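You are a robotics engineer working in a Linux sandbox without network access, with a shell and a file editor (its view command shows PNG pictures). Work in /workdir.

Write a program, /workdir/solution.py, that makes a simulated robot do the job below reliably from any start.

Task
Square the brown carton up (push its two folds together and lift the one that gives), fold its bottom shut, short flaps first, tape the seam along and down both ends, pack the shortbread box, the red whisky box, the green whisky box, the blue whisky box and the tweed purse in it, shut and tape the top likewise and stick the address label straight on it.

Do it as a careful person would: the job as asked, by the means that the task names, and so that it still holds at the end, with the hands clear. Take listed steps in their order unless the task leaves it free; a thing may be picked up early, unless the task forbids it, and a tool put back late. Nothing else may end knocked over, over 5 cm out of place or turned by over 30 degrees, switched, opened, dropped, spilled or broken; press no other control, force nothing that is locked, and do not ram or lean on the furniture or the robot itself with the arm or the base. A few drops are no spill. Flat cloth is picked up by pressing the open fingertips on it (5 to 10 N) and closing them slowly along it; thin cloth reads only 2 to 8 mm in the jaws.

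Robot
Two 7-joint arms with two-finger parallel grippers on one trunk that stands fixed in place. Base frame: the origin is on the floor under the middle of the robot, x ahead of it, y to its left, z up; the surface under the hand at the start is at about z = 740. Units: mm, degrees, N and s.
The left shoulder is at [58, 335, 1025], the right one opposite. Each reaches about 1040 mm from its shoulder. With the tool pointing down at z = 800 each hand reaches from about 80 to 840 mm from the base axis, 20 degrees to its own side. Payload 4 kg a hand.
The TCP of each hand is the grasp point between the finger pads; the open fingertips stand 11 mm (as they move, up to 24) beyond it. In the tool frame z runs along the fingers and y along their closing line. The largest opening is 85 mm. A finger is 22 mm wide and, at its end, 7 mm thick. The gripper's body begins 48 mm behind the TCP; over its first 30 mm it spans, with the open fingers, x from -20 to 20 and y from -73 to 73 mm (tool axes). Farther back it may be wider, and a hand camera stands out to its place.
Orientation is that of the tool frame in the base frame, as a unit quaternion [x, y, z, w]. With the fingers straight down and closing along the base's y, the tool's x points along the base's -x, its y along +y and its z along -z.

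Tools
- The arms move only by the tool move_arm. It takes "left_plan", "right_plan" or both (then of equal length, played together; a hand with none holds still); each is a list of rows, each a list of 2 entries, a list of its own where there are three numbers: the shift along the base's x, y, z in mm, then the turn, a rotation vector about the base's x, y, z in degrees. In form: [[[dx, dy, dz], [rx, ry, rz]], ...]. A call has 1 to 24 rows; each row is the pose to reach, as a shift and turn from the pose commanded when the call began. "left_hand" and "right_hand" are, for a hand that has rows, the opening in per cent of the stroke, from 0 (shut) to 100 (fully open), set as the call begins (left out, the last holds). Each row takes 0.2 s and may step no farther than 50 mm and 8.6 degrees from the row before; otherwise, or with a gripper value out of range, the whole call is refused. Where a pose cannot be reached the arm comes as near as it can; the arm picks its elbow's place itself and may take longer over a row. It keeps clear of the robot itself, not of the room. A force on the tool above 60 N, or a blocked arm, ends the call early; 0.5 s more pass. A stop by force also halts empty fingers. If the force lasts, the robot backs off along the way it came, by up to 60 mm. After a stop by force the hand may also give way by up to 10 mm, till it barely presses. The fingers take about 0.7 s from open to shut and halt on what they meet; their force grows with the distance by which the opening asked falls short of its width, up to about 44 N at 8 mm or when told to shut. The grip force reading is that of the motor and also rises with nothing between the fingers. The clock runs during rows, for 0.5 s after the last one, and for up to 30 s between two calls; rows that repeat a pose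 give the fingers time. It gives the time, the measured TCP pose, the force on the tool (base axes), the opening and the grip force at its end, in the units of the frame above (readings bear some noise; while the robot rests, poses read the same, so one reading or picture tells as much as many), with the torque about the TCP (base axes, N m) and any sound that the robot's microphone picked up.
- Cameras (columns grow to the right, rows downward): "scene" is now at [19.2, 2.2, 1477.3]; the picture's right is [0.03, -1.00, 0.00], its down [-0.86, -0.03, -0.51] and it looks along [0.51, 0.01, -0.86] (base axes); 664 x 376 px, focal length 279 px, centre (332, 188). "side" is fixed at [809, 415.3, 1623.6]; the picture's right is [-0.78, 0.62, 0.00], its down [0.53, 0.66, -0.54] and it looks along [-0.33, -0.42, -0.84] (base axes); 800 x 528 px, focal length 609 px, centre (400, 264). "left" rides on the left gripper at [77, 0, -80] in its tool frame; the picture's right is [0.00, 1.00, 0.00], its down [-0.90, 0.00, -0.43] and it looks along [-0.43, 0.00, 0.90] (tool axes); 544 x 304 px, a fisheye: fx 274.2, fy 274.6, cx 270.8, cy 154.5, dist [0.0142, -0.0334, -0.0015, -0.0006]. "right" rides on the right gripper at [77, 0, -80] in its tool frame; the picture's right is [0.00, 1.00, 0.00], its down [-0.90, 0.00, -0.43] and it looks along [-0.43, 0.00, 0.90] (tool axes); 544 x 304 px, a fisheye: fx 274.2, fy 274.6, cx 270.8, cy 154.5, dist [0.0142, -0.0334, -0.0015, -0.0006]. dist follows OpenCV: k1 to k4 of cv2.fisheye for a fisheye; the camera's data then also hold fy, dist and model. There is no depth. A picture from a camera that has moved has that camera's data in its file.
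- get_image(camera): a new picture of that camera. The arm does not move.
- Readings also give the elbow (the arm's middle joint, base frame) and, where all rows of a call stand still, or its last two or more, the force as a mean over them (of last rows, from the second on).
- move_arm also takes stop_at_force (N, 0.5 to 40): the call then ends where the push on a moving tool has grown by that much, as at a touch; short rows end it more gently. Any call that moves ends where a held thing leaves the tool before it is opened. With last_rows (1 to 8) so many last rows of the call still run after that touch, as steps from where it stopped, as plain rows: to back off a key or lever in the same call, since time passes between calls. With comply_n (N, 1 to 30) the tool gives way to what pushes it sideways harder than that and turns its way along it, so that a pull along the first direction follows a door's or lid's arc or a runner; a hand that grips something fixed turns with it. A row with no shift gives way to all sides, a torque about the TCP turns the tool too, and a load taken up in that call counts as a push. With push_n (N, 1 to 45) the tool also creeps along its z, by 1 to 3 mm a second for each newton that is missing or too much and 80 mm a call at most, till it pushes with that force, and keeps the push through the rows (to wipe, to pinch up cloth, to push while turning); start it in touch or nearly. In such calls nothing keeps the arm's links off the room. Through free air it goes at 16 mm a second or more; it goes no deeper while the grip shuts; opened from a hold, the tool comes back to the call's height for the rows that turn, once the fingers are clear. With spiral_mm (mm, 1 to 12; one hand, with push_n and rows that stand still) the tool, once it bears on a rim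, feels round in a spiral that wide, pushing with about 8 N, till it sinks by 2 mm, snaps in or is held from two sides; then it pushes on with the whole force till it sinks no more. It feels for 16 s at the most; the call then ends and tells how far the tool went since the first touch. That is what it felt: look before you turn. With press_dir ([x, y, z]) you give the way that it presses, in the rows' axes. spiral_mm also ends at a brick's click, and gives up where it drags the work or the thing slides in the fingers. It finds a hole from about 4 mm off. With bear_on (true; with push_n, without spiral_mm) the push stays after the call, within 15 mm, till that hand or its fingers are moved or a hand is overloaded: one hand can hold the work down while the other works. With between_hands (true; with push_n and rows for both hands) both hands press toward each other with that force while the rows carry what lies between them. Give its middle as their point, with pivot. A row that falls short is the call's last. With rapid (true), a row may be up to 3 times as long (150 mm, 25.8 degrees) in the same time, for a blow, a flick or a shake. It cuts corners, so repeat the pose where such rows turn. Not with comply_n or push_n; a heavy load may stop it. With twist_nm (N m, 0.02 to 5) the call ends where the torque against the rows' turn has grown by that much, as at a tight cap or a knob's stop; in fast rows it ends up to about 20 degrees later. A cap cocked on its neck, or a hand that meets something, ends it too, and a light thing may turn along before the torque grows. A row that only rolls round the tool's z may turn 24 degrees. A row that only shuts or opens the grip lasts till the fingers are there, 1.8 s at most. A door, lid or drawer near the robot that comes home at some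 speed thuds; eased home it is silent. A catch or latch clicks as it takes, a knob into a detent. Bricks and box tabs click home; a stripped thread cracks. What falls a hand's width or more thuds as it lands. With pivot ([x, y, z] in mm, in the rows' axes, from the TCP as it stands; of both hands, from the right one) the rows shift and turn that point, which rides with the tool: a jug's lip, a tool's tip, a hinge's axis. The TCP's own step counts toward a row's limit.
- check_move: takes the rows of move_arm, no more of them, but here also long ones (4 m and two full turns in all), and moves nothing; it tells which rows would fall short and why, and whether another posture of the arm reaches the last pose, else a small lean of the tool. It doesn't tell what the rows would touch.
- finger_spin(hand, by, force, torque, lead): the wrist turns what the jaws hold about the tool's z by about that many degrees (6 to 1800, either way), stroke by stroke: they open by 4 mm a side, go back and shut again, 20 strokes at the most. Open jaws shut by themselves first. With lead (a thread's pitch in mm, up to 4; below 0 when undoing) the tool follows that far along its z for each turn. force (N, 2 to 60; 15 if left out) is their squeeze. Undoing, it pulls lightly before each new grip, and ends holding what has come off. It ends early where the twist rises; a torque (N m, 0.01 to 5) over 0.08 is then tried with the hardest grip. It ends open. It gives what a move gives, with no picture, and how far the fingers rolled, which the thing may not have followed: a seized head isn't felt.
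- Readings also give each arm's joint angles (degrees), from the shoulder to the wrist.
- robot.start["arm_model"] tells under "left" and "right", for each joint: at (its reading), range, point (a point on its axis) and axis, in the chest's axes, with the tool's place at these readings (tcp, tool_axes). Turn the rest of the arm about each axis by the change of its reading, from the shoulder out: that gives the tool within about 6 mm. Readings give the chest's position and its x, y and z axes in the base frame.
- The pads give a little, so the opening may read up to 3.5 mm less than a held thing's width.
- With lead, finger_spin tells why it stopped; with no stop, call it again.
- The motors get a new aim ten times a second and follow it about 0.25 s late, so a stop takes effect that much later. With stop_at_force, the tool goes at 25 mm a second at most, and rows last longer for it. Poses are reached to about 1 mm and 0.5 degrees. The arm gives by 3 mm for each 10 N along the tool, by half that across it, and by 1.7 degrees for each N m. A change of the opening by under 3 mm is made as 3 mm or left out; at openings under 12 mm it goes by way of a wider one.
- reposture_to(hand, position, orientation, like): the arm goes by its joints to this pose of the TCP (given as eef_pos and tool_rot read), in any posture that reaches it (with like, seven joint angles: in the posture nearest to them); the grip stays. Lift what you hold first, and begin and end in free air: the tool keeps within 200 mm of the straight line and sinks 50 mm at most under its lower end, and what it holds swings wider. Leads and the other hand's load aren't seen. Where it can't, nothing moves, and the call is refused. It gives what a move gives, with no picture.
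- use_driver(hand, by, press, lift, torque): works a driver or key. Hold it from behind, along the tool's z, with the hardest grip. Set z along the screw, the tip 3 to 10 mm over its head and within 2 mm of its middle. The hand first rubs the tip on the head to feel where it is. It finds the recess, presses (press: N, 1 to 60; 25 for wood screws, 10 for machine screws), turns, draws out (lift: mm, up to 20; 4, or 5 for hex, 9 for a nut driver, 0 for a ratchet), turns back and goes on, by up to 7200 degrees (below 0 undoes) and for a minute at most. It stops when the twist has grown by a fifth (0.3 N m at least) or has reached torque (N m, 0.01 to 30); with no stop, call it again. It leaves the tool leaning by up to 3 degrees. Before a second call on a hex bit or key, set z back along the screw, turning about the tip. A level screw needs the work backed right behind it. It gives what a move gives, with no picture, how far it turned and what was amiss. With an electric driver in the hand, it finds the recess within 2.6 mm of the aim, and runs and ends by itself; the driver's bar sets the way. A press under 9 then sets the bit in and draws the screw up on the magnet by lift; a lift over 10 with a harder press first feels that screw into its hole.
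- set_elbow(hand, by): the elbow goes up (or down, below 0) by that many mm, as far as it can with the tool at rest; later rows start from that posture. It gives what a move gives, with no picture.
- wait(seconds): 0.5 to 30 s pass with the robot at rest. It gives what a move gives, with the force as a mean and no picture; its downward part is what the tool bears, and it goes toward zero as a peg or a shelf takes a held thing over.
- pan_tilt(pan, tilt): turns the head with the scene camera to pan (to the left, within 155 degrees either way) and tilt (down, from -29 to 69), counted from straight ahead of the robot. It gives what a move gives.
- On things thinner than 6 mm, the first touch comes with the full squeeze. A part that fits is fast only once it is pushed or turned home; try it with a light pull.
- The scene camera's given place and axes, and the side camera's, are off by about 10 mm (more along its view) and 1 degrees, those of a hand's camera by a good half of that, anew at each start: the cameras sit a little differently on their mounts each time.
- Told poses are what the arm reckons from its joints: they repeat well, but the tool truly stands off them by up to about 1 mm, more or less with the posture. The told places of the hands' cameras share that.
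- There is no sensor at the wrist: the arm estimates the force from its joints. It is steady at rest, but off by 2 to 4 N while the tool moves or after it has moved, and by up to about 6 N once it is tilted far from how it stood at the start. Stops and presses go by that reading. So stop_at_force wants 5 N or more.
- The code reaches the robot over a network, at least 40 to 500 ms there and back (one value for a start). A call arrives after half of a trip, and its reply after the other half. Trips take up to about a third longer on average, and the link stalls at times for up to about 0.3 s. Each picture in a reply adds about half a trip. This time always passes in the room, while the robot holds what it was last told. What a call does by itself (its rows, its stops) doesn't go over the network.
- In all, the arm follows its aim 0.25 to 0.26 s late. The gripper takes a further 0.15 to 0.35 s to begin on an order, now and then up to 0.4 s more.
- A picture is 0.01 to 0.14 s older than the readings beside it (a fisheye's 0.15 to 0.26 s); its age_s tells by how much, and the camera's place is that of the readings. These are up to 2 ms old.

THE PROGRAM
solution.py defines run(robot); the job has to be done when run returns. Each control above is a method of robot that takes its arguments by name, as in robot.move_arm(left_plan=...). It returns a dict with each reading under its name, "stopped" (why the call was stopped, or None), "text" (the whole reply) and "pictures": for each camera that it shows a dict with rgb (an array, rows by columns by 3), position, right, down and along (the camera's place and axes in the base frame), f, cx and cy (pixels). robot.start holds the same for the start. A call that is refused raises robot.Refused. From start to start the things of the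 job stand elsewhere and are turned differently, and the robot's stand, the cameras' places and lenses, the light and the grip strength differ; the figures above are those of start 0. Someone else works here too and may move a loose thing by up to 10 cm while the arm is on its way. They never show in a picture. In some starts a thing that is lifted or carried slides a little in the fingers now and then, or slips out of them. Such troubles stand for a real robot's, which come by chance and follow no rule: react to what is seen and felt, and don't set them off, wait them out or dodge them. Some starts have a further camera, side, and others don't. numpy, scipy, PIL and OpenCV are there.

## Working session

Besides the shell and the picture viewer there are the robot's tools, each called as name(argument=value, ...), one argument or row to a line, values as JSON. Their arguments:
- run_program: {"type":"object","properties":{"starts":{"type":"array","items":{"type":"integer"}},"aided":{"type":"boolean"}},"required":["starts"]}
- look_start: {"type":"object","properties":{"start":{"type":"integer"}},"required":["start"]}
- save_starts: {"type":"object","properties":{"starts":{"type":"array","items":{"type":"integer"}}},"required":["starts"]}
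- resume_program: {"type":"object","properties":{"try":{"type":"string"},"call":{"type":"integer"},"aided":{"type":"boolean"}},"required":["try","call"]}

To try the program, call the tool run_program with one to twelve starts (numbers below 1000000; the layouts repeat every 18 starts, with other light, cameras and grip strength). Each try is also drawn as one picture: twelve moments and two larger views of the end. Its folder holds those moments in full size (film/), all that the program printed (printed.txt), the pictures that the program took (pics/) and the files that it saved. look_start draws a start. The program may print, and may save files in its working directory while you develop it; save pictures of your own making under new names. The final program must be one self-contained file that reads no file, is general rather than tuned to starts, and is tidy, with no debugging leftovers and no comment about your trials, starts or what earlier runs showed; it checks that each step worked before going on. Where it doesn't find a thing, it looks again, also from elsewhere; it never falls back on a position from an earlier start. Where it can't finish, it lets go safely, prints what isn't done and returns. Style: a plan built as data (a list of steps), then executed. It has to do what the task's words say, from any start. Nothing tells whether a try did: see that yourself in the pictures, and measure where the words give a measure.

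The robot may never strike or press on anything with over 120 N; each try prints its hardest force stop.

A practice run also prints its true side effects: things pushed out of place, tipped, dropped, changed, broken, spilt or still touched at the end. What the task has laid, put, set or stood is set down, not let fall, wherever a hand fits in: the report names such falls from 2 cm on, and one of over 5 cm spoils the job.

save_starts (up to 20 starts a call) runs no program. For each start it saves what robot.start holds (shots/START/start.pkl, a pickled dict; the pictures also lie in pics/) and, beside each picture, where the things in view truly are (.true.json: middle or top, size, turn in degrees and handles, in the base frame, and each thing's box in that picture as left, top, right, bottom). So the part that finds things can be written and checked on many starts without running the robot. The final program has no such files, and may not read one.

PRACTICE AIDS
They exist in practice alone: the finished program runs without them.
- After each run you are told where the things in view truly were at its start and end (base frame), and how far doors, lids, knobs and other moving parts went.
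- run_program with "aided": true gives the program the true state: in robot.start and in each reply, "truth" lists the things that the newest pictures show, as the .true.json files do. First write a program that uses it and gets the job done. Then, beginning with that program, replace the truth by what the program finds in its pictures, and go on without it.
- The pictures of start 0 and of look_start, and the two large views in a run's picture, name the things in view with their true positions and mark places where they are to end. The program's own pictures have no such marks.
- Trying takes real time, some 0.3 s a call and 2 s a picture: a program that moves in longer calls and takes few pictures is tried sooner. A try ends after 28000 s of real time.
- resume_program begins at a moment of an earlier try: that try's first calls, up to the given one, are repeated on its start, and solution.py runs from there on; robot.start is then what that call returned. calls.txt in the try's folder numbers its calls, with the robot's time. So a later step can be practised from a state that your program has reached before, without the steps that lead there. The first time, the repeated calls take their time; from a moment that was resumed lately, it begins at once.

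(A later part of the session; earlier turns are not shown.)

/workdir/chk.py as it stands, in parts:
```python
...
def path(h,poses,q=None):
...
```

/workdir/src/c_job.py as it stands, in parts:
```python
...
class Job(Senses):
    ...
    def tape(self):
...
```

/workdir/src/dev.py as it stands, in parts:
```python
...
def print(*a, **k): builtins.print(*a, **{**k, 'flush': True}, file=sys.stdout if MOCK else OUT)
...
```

View /workdir/v/e1.png

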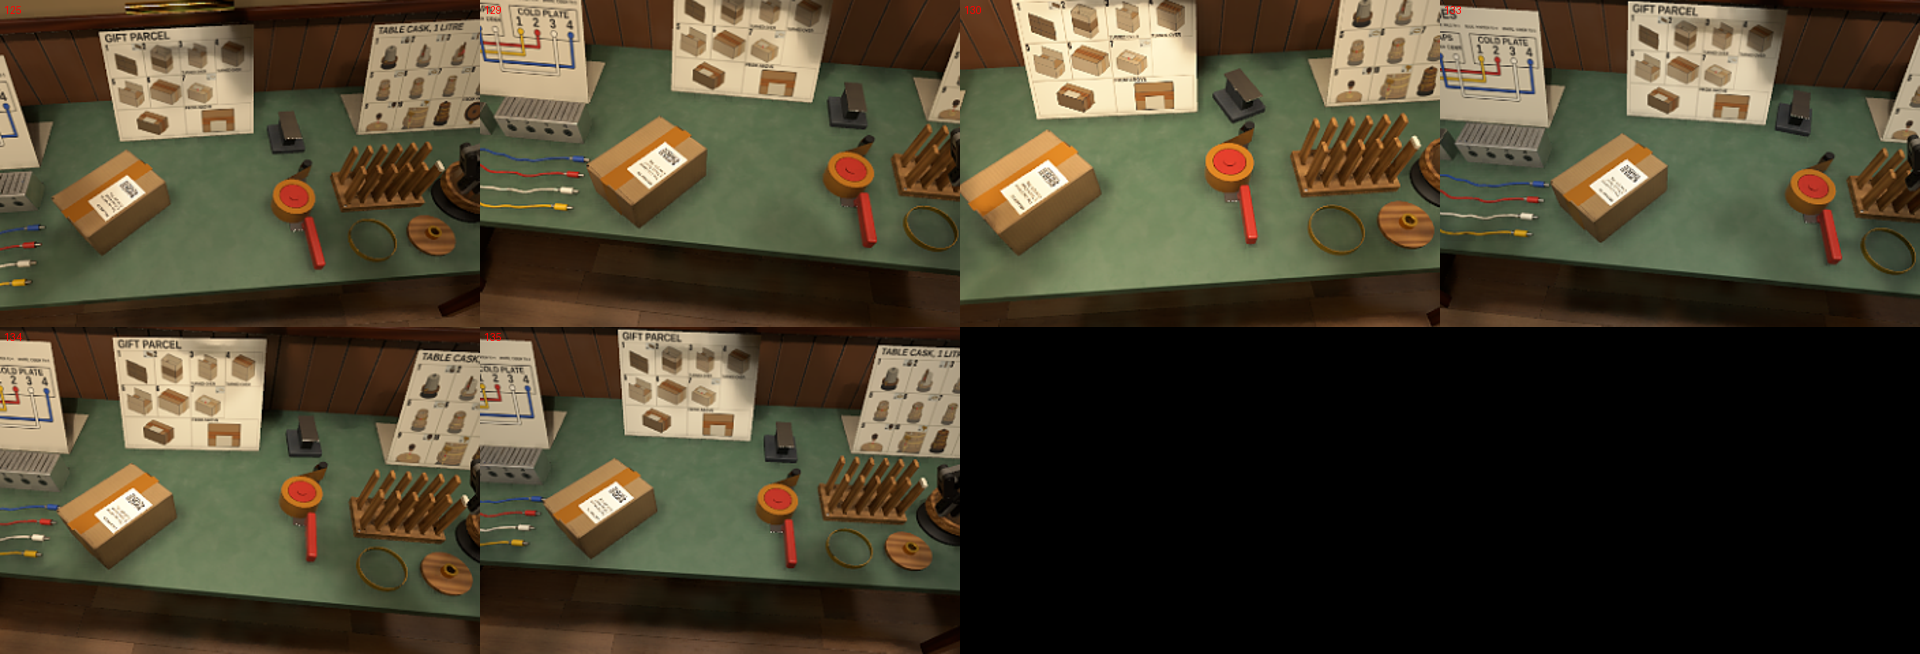

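View /workdir/v/e2.png

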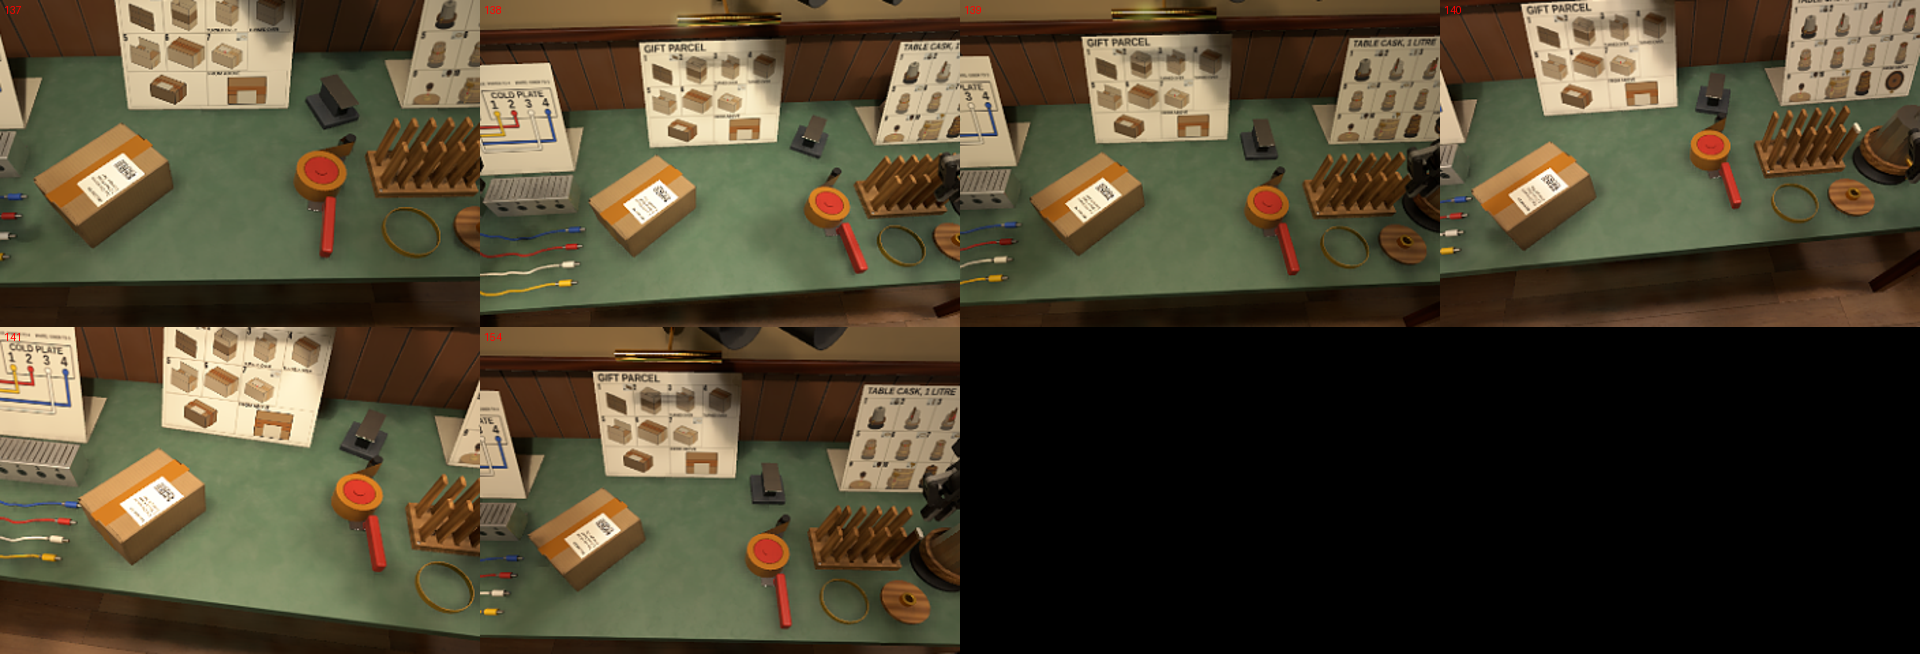

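View /workdir/runs/093_start140/film.png

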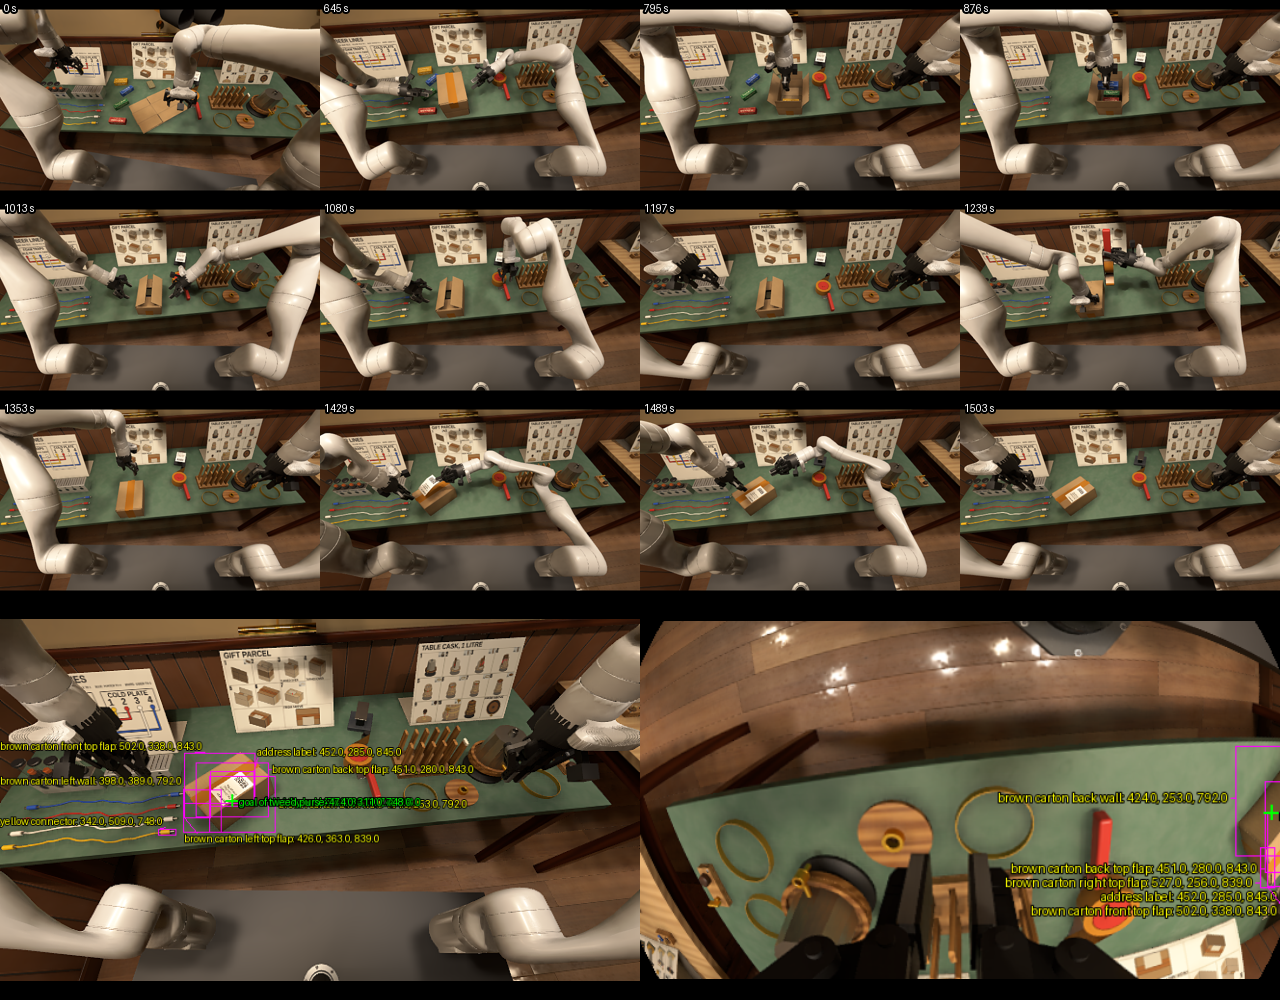

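```bash
cd /workdir && cmp solution.py runs/093_start154/solution.py && echo same; grep -n -i -E "truth|open\(|pickle|imwrite|\.save\(|LOG|debug|start [0-9]|trial|aided" solution.py | head; grep -n "print(" solution.py; grep -n -E "^import|^from" solution.py; sed -n '/^def carry_out/,$p' solution.py | head -90; cat pc.py; for s in 125 129 140; do ls runs/093_start$s/film | tr '\n' ' '; echo; done; head -c 600 runs/093_start125/calls.txt; grep -c -i thud runs/093_start*/calls.txt
```

```text
same
1963:            print(f"{step}: {news}")
1965:            print(f"{step}: {trouble}")
1976:            print("Not done:", "; ".join(step for step, *_ in PLAN[k:]))
1978:    print("The parcel is packed, taped and labelled.")
6:import re
7:from itertools import product
9:import cv2
10:import numpy as np
11:from scipy import ndimage
12:from scipy.spatial.transform import Rotation
def carry_out(job, step, actions, tries=7):
    job.setbacks = 0
    for _ in range(tries):
        try:
            for action, *arguments in actions:
                action(job, *arguments)
            return True
        except Moved as news:
            print(f"{step}: {news}")
        except (Trouble, ValueError, job.robot.Refused) as trouble:
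            print(f"{step}: {trouble}")
            job.setbacks += 1
            job.back_off()
    return False


def run(robot):
    job = Job(robot)
    for k, (step, *actions) in enumerate(PLAN):
        if not carry_out(job, step, actions):
            carry_out(job, "let go", [(Job.let_go,)], 2)
            print("Not done:", "; ".join(step for step, *_ in PLAN[k:]))
            return
    print("The parcel is packed, taped and labelled.")
# pc.py out cols scale [crop=..] RUN.START.CALL[,CALL..] : montage of the program's pictures by get_image call number
import sys,glob,cv2,numpy as np,os
def files(r,s):
    d=f'/workdir/runs/{int(r):03d}_start{s}'
    calls=[int(l.split()[0]) for l in open(d+'/calls.txt') if 'get_image' in l]
    P=sorted([p for p in glob.glob(d+'/pics/*.png') if not os.path.basename(p).startswith('000_')],key=lambda p:int(os.path.basename(p).split('_')[0]))
    if len(P)!=len(calls): print('mismatch',len(P),len(calls))
    return dict(zip(calls,P))
if __name__=='__main__':
    out,cols,scale=sys.argv[1],int(sys.argv[2]),float(sys.argv[3]); ims=[]; crop=None
    for a in sys.argv[4:]:
        if a.startswith('crop='): crop=list(map(int,a[5:].split(','))) if a[5:] else None; continue
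        r,s,cs=a.split('.'); F=files(r,s)
        for c in cs.split(','):
            im=cv2.imread(F[int(c)])
            if crop: im=im[crop[1]:crop[3],crop[0]:crop[2]]
            im=cv2.resize(im,None,fx=scale,fy=scale,interpolation=cv2.INTER_CUBIC); cv2.putText(im,f'{s}.{c}',(3,14),0,.5,(0,255,255),1); ims.append(im)
    h,w=max(i.shape[0] for i in ims),max(i.shape[1] for i in ims); M=np.zeros((h*-(-len(ims)//cols),w*cols,3),np.uint8)
    for k,i in enumerate(ims): M[k//cols*h:k//cols*h+i.shape[0],k%cols*w:k%cols*w+i.shape[1]]=i
    cv2.imwrite(out,M)
00_0s.png 01_632s.png 02_815s.png 03_867s.png 04_1003s.png 05_1145s.png 06_1235s.png 07_1462s.png 08_1531s.png 09_1568s.png 10_1647s.png 11_1661s.png 
00_0s.png 01_444s.png 02_715s.png 03_822s.png 04_881s.png 05_913s.png 06_1024s.png 07_1055s.png 08_1147s.png 09_1216s.png 10_1251s.png 11_1330s.png 
00_0s.png 01_645s.png 02_795s.png 03_876s.png 04_1013s.png 05_1080s.png 06_1197s.png 07_1239s.png 08_1353s.png 09_1429s.png 10_1489s.png 11_1503s.png 
1 4.5 s reposture_to
2 11.0 s reposture_to
3 12.2 s pan_tilt
4 12.3 s get_image
5 13.9 s pan_tilt
6 14.0 s get_image
7 15.4 s pan_tilt
8 15.4 s get_image
9 15.5 s get_image
10 15.6 s get_image
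11 21.4 s reposture_to
12 26.5 s reposture_to
13 26.6 s get_image
14 31.4 s reposture_to
15 31.5 s get_image
16 36.7 s reposture_to
17 39.8 s reposture_to
18 43.7 s reposture_to
19 43.8 s get_image
20 48.2 s reposture_to
21 51.8 s reposture_to
22 56.2 s reposture_to
23 61.2 s reposture_to
24 61.3 s get_image
25 66.6 s reposture_to
26 66.7 s get_image
27 71.5 s reposture_to
28 71.6 s get_image
29 77.6 s rruns/093_start125/calls.txt:0
runs/093_start129/calls.txt:0
runs/093_start130/calls.txt:0
runs/093_start133/calls.txt:0
runs/093_start134/calls.txt:0
runs/093_start135/calls.txt:0
runs/093_start137/calls.txt:0
runs/093_start138/calls.txt:0
runs/093_start139/calls.txt:0
runs/093_start140/calls.txt:0
runs/093_start141/calls.txt:0
runs/093_start154/calls.txt:0
```

```bash
cd /workdir && grep -n -E "def (check_tape|tape_seen|check_|.*tape.*)\(" solution.py; sed -n '/^PLAN/,/^]/p' solution.py | head -70; ls runs/093_start129/pics | grep png | tr '\n' ' ' | head -c 3500
```

```text
1016:    def tape_shown(self, views, along, height):
1029:    def check_tape(self):
1305:    def place_for_tape(self, leans, rise):
1638:    def tape_path(self):
1641:    def tape_ready(self):
1671:    def tape(self):
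1916:def tape_way(top):
PLAN, near the end, lists the steps. Things are found by fitting block models to the edges in the pictures of the
head camera and the two hand cameras. Poses are 4 x 4 matrices in the base frame; units are mm, degrees and N.
"""
import re
from itertools import product

import cv2
import numpy as np
from scipy import ndimage
from scipy.spatial.transform import Rotation

X, Y, Z = np.eye(3)
HANDS = ("left", "right")
CAMERAS = ("scene", *HANDS)
SIDE = {"left": 1, "right": -1}
TABLE = 740.0
FURNITURE = [  # corners, counted from the table's front edge: depth, to the left, height
    ((0, -1200, -100), (900, 1200, 0)), ((690, -1200, 0), (900, 1200, 1200)),  # table and wall
    ((372, -400, 460), (900, -95, 580)), ((535, -180, 350), (900, 140, 410)),  # wall lamps
    ((425, 440, 0), (900, 1200, 275)), ((260, 393, 0), (365, 1200, 80)),  # other people's work
    ((255, 620, 0), (900, 1200, 220)), ((40, -1200, 0), (340, -400, 50)),
    ((175, -1200, 0), (340, -408, 148)), ((80, -1200, 0), (900, -660, 340))]
LONG, SHORT, FLAP, CARD = 220.0, 150.0, 75.0, 3.0  # the carton, inside its walls
HALF = np.array([LONG / 2 + CARD, SHORT / 2 + CARD, 50.5])
GOODS = {"shortbread box": (110, 55, 36), "red whisky box": (110, 36, 36), "green whisky box": (110, 36, 36),
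         "blue whisky box": (110, 36, 36), "tweed purse": (90, 56, 24)}


class Trouble(Exception):
    """A step did not work out."""


class Unseen(Trouble):
    """A thing is not to be found."""


class Moved(Trouble):
    """A thing is no longer where the hands were about to take it."""


# ---------------------------------------------------------------- geometry

def vec(*v):
    return np.array(v, float)


def norm(v):
    return np.linalg.norm(v, axis=-1)


def unit(v):
    return v / norm(v)[..., None]


def sin(deg):
    return np.sin(np.radians(deg))


def cos(deg):
    return np.cos(np.radians(deg))


def wrap(deg, period=360):
    return (deg + period / 2) % period - period / 2


def turn(axis, deg):
    return Rotation.from_rotvec(unit(axis) * np.radians(deg)).as_matrix()


000_left.png 000_right.png 000_scene.png 000_side.png 005_scene.png 007_scene.png 009_scene.png 010_left.png 011_right.png 014_left.png 017_left.png 020_left.png 024_right.png 027_right.png 030_right.png 037_scene.png 039_scene.png 041_scene.png 042_left.png 043_right.png 044_scene.png 045_left.png 046_right.png 051_scene.png 052_left.png 053_right.png 060_scene.png 061_left.png 062_right.png 072_scene.png 073_left.png 074_right.png 100_scene.png 101_left.png 102_right.png 103_scene.png 104_left.png 105_right.png 106_scene.png 107_left.png 108_right.png 116_scene.png 117_left.png 118_right.png 128_scene.png 129_left.png 130_right.png 131_scene.png 132_left.png 133_right.png 141_scene.png 142_left.png 143_right.png 147_scene.png 148_left.png 149_right.png 150_scene.png 151_left.png 152_right.png 158_scene.png 159_left.png 160_right.png 165_scene.png 166_left.png 167_right.png 168_scene.png 169_left.png 170_right.png 179_scene.png 180_left.png 181_right.png 190_scene.png 191_left.png 192_right.png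 199_scene.png 200_left.png 201_right.png 210_scene.png 211_left.png 212_right.png 219_scene.png 220_left.png 221_right.png 225_scene.png 226_left.png 227_right.png 228_scene.png 229_left.png 230_right.png 231_scene.png 232_left.png 233_right.png 238_scene.png 239_left.png 240_right.png 245_scene.png 246_left.png 247_right.png 249_scene.png 250_left.png 251_right.png 255_scene.png 256_left.png 257_right.png 260_scene.png 261_left.png 262_right.png 263_scene.png 264_left.png 265_right.png 299_scene.png 300_left.png 301_right.png 302_scene.png 303_left.png 304_right.png 306_scene.png 307_left.png 308_right.png 314_left.png 315_scene.png 316_left.png 317_right.png 323_scene.png 324_left.png 325_right.png 334_scene.png 335_left.png 336_right.png 337_scene.png 338_left.png 339_right.png 345_scene.png 346_left.png 347_right.png 356_scene.png 357_left.png 358_right.png 359_scene.png 360_left.png 361_right.png 368_scene.png 369_left.png 370_right.png 374_scene.png 375_left.png 376_right.png 377_scene.png 378_left.png 379_right.png 380_scene.png 381_left.png 382_right.png 388_scene.png 389_left.png 390_right.png 394_scene.png 395_left.png 396_right.png 398_scene.png 399_left.png 400_right.png 405_scene.png 406_left.png 407_right.png 408_scene.png 409_left.png 410_right.png 411_scene.png 412_left.png 413_right.png 417_scene.png 418_left.png 419_right.png 423_scene.png 424_left.png 425_right.png 427_scene.png 428_left.png 429_right.png 435_scene.png 436_left.png 437_right.png 438_scene.png 439_left.png 440_right.png 441_scene.png 442_left.png 443_right.png 448_scene.png 449_left.png 450_right.png 454_scene.png 455_left.png 456_right.png 458_scene.png 459_left.png 460_right.png 465_scene.png 466_left.png 467_right.png 468_scene.png 469_left.png 470_right.png 471_scene.png 472_left.png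 473_right.png 477_scene.png 478_left.png 479_right.png 483_scene.png 484_left.png 485_right.png 487_scene.png 488_left.png 489_right.png 494_scene.png 495_left.png 496_right.png 497_scene.png 498_left.png 499_right.png 500_scene.png 501_left.png 502_right.png 506_scene.png 507_left.png 508_right.png 512_scene.png 513_left.png 514_right.png 516_scene.png 517_left.png 518_right.png 523_scene.png 524_left.png 525_right.png 526_scene.png 527_left.png 528_right.png 532_scene.png 533_left.png 534_right.png 552_scene.png 553_left.png 554_right.png 555_scene.png 556_left.png 557_right.png 563_scene.png 564_left.png 565_right.png 574_scene.png 575_left.png 576_right.png 577_scene.png 57
```

```bash
cd /workdir && sed -n '1016,1048p;1671,1700p;1916,1955p' solution.py; awk '{print $1,$2,$4}' runs/093_start129/calls.txt | sed -n '300,345p' | tr '\n' ';'
```

```text
    def tape_shown(self, views, along, height):
        """By how much the carton is more orange on the seam's line than beside it; nan if no view shows it."""
        walls, excess = blocks_of(self.carton_at(self.carton)), [np.nan]
        patches = [at(self.top(), list(product([along], np.r_[asides, -asides], height + vec(-3, 0, 3))))
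                   for asides in (vec(6, 10, 14), vec(34, 39, 44))]
        for view in views:
            tones = [view.sample(view.rgb, patch, walls) for patch in patches]
            if min(map(len, tones)) > 5:
                red, green, blue = vec(*[np.median(patch, 0) for patch in tones]).T
                orange, light = 100 * (red - blue), red + green + blue + 40
                excess.append(orange[0] / light.min() - orange[1] / light[1])  # the tape's gloss is not counted
        return np.fmax.reduce(excess)

    def check_tape(self):
        self.check_flaps(90, 90)
        self.find_carton()
        self.grip(left=85, right=85)
        far_end = at(self.top(), (135, 0, -20))
        views = self.look() + [self.look_from(far_end, HANDS, [165], (180, 150, -150), (0.45, 0.3))]
        marks = [*product([-116], (-42, -30, -18)), *product(range(-96, 97, 16), [5])]
        in_light = vec(*[self.tape_shown(views, *mark) for mark in marks])
        in_shade = vec(*[self.tape_shown(views, 116, height) for height in (-16, -24, -32)])
        if (in_light < 3.5).any() or in_shade.mean() < 1.6:
            raise Trouble("the tape does not cover the seam and both ends")

    def shows_colour(self, colour, points):
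        """The share of these points at which the cameras see a colour."""
        walls = blocks_of(self.carton_at(self.carton))
        share = np.r_[0, *[v.sample(v.likeness(colour), points, walls) for v in self.look()]].mean()
        return share

    def check_label(self):
        self.label = self.label_spot
    def tape(self):
        self.find_held_gun()
        self.upper_flaps()[:] = FOLDED  # till the tape is seen to hold them down
        self.move(right=[self.tape_path()[1], self.gun_pose(146, -30, 62, 50), self.gun_pose(140, -38, 56)], step=25)
        along = self.press_wall(125, -38, 56)
        self.roll((along, -6, 56), (124, 13, 56), (117, 21, 64), (102, 20, 86), (102, 16, 86), hold=2)
        press = dict(push_n=float(np.clip(13 + self.force("right")[2], 6, 15)), press_dir=[0, 0, -1])
        self.roll((102, 16, 86), hold=7, **press)
        self.roll((-5, self.roller()[1], 86), hold=2, **press)
        self.hold_flap()
        self.roll((-102, self.roller()[1], 96), hold=2, **press)
        height = self.roller()[1] - 12
        self.roll((-112, height + 14, 104), (-130, height + 12, 115), (-134, height + 8, 140))
        along = self.press_wall(-125, height - 9, 158)
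        self.roll((along, height - 44, 158))
        for pitch in (130, 123, 116):
            self.roll((min(along + 1, -116), height - 44, pitch), hold=2)
            if "snap" in self.state["text"]:
                break
        self.move(right=self.tape_path()[-2:], step=12)
        way_back = [self.gun_pose(-50, 45, 92, 120), self.tape_path()[0]]  # low, and over the table
        if self.can_follow("right", way_back) and self.setbacks < 3:
            self.move(right=way_back, step=18, degrees=5)
        self.move(left=self.holding_path(*self.holding)[7], step=20)

    def hold_flap(self):
        path = self.holding_path(*self.holding)
        self.move(left=path[3], step=15)
        self.move(left=path[4:7], left_width=0)
        self.move(left=raised(path[6], -5), hold=6, push_n=18, press_dir=[0, 0, -1], bear_on=True)
def tape_way(top):
    """The roller's places, roughly: beside the carton, up its far wall, along the seam, down the near wall and away."""
    table = TABLE - top[2, 3]
    return [(30, table + 165, 85, 135), (138, table + 135, 72, 112), (140, -38, 56), (125, 14, 56), (102, 14, 86),
            (-5, 12, 86), (-108, 12, 100), (-134, -9, 158), (-122, -46, 158), (-142, -40, 120), (-140, 40, 110)]


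GUN_GRIP = pose((-184, 34.5, -1), axes(vec(-sin(20), 0, -cos(20)), -X))
PACKING = {  # counted from the middle of the top: where along the seam a thing goes down, where it ends, its floor
    "shortbread box": (-39, -39, -100.5), "red whisky box": (32, -16, -104), "green whisky box": (39, 39, -100.5),
    "blue whisky box": (-38, -38, -65), "tweed purse": (30, 30, -65)}
FOLDED = 89, 53  # the angles at which the short and the long flaps rest once they have been folded
LABEL_YAWS = (-20, -30, -45, -60, -75)  # the directions in which a hand may come to the label
TAPING = [(Job.keep_taping_room,), (Job.take_gun,), (Job.tape_ready,), (Job.hold_seam,), (Job.tape,),
          (Job.put_gun_away,), (Job.check_tape,)]

PLAN = [  # steps, each with its actions; a step that goes wrong is begun again
    ("find the things", (Job.survey,)),
    ("square the carton up", (Job.lay_flat,), (Job.square_up,), (Job.check_square,)),
    ("turn its bottom up", (Job.roll_over, -1, (20, 27, 35, 45), (-45, -30, -15, -5))),
    ("fold the short bottom flaps", (Job.bend, False, (0, 100), 1), (Job.check_flaps, 50, 0)),
    ("crease them", (Job.bend, False, (0, 152), 20), (Job.check_flaps, 89, 0, 0.15)),
    ("turn the bottom seam lengthwise", (Job.place_for_tape, (65, 80), 20)),
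    ("fold the long bottom flaps", (Job.bend, True, (0, 91), 8), (Job.check_flaps, *FOLDED)),
    ("tape the bottom", *TAPING),
    ("lay the carton on its side", (Job.roll_over, 0, (20, 27, 35), (-75, -60, -45))),
    ("stand it upright", (Job.roll_over, 1, (20, 27, 35, 42), (-85, -75, -60), 8)),
    ("spread the long top flaps", (Job.bend, True, (0, -60), 4), (Job.check_flaps, 0, -33)),
    *[(f"pack the {name}", (Job.take_thing, name), (Job.put_thing, name)) for name in GOODS],
    ("fold the top shut", (Job.shut_top,), (Job.check_flaps, *FOLDED)),
    ("turn the top seam lengthwise", (Job.place_for_tape, (50, 65), 10)),
    ("tape the top", (Job.leave_label_free,), *TAPING),
    ("turn the parcel for the label", (Job.place_for_label,)),
    ("stick the label on", (Job.take_label,), (Job.stick_label,)),
    ("put the gun back", (Job.put_gun_back,)),
    ("check the label", (Job.check_label,)),
]


def carry_out(job, step, actions, tries=7):
300 633.8 move_arm;301 639.1 move_arm;302 640.8 move_arm;303 642.2 move_arm;304 643.3 move_arm;305 643.5 get_image;306 643.7 get_image;307 644.0 get_image;308 648.1 get_image;309 648.3 get_image;310 648.6 get_image;311 651.3 move_arm;312 654.9 reposture_to;313 657.0 reposture_to;314 660.2 reposture_to;315 663.6 reposture_to;316 663.7 get_image;317 664.0 get_image;318 664.2 get_image;319 665.6 move_arm;320 667.1 move_arm;321 668.8 move_arm;322 674.2 move_arm;323 679.5 move_arm;324 681.2 move_arm;325 682.6 move_arm;326 683.7 move_arm;327 683.9 get_image;328 684.1 get_image;329 684.4 get_image;330 688.4 get_image;331 688.7 get_image;332 688.9 get_image;333 692.9 move_arm;334 698.8 reposture_to;335 703.6 reposture_to;336 706.9 reposture_to;337 710.8 reposture_to;338 715.1 reposture_to;339 715.3 get_image;340 715.5 get_image;341 715.8 get_image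;342 720.2 move_arm;343 724.9 wait;344 727.3 move_arm;345 727.5 get_image;
```

```bash
cd /workdir && cat > tapemont.py <<'E'
import glob,os,cv2,numpy as np,sys
def seq(s):
    P=sorted(glob.glob(f'runs/093_start{s}/pics/*.png'),key=lambda p:int(os.path.basename(p).split('_')[0]))
    return [(int(os.path.basename(p).split('_')[0]),os.path.basename(p).split('_')[1][:-4],p) for p in P if not os.path.basename(p).startswith('000')]
for s in [125,129,130,133,134,135,137,138,139,140,141,154]:
    q=seq(s); i=0; lone=[]; last=None
    while i<len(q):
        if [x[1] for x in q[i:i+3]]==['scene','left','right'] and q[i+2][0]-q[i][0]==2: last=q[i][0]; i+=3
        else:
            if q[i][0]>60 and q[i][1]!='scene': lone.append((last,q[i][0],q[i][1][0]))
            i+=1
    print(s,lone)
E
python tapemont.py
```

```text
125 [(321, 329, 'l'), (773, 782, 'l')]
129 [(306, 314, 'l'), (650, 659, 'l')]
130 [(341, 347, 'l'), (681, 688, 'l')]
133 [(309, 315, 'l'), (659, 668, 'l')]
134 [(314, 322, 'l'), (669, 678, 'l')]
135 [(310, 317, 'l'), (659, 667, 'l')]
137 [(320, 326, 'l'), (664, 672, 'l')]
138 [(316, 323, 'l'), (663, 669, 'l')]
139 [(319, 328, 'l'), (683, 692, 'l')]
140 [(312, 320, 'l'), (735, 743, 'l')]
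141 [(309, 316, 'l'), (657, 664, 'l')]
154 [(318, 325, 'l'), (757, 766, 'l')]
```

```bash
cd /workdir && cat > tapemont.py <<'E'
import cv2,numpy as np
D={125:[(321,329),(773,782)],129:[(306,314),(650,659)],130:[(341,347),(681,688)],133:[(309,315),(659,668)],134:[(314,322),(669,678)],135:[(310,317),(659,667)],137:[(320,326),(664,672)],138:[(316,323),(663,669)],139:[(319,328),(683,692)],140:[(312,320),(735,743)],141:[(309,316),(657,664)],154:[(318,325),(757,766)]}
rows=[]
for s,v in D.items():
    r=[]
    for (a,b),n in zip(v,('bottom','top')):
        A=cv2.imread(f'runs/093_start{s}/pics/{a}_scene.png')[90:270,220:420]; B=cv2.imread(f'runs/093_start{s}/pics/{b}_left.png')[0:270,120:420]
        for im,t in ((A,'near'),(B,'far')):
            im=cv2.resize(im,(240,216),interpolation=cv2.INTER_CUBIC); im=(255*(im/255.)**.75).astype(np.uint8)
            cv2.putText(im,f'{s} {n} {t}',(3,14),0,.45,(0,255,255),1); r.append(im)
    rows.append(np.hstack(r))
cv2.imwrite('v/tape.png',np.vstack([np.hstack(rows[k:k+2]) for k in range(0,12,2)]))
E
python tapemont.py
```

```text
(no output)
```

View /workdir/v/tape.png

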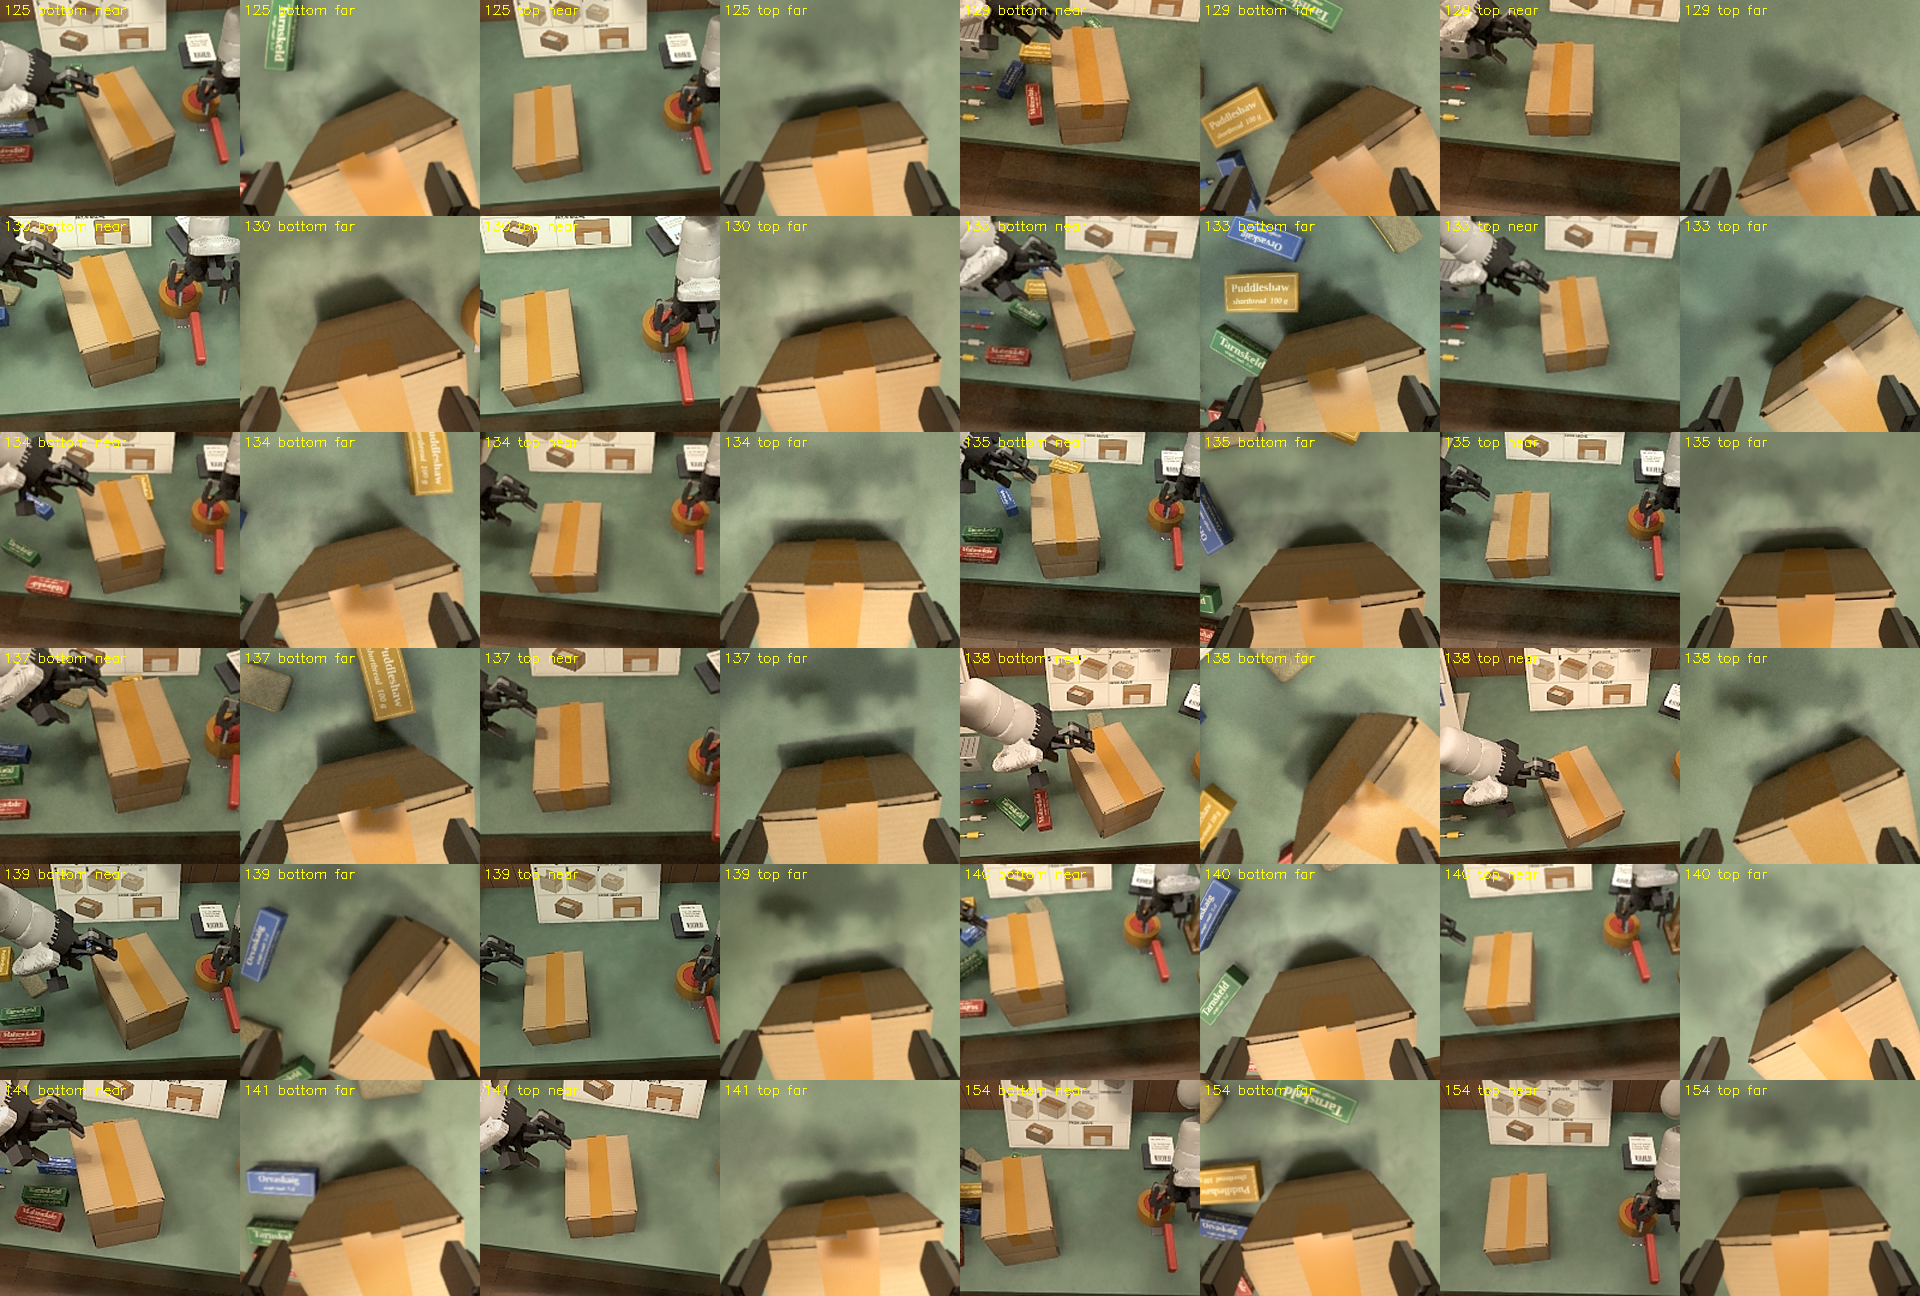

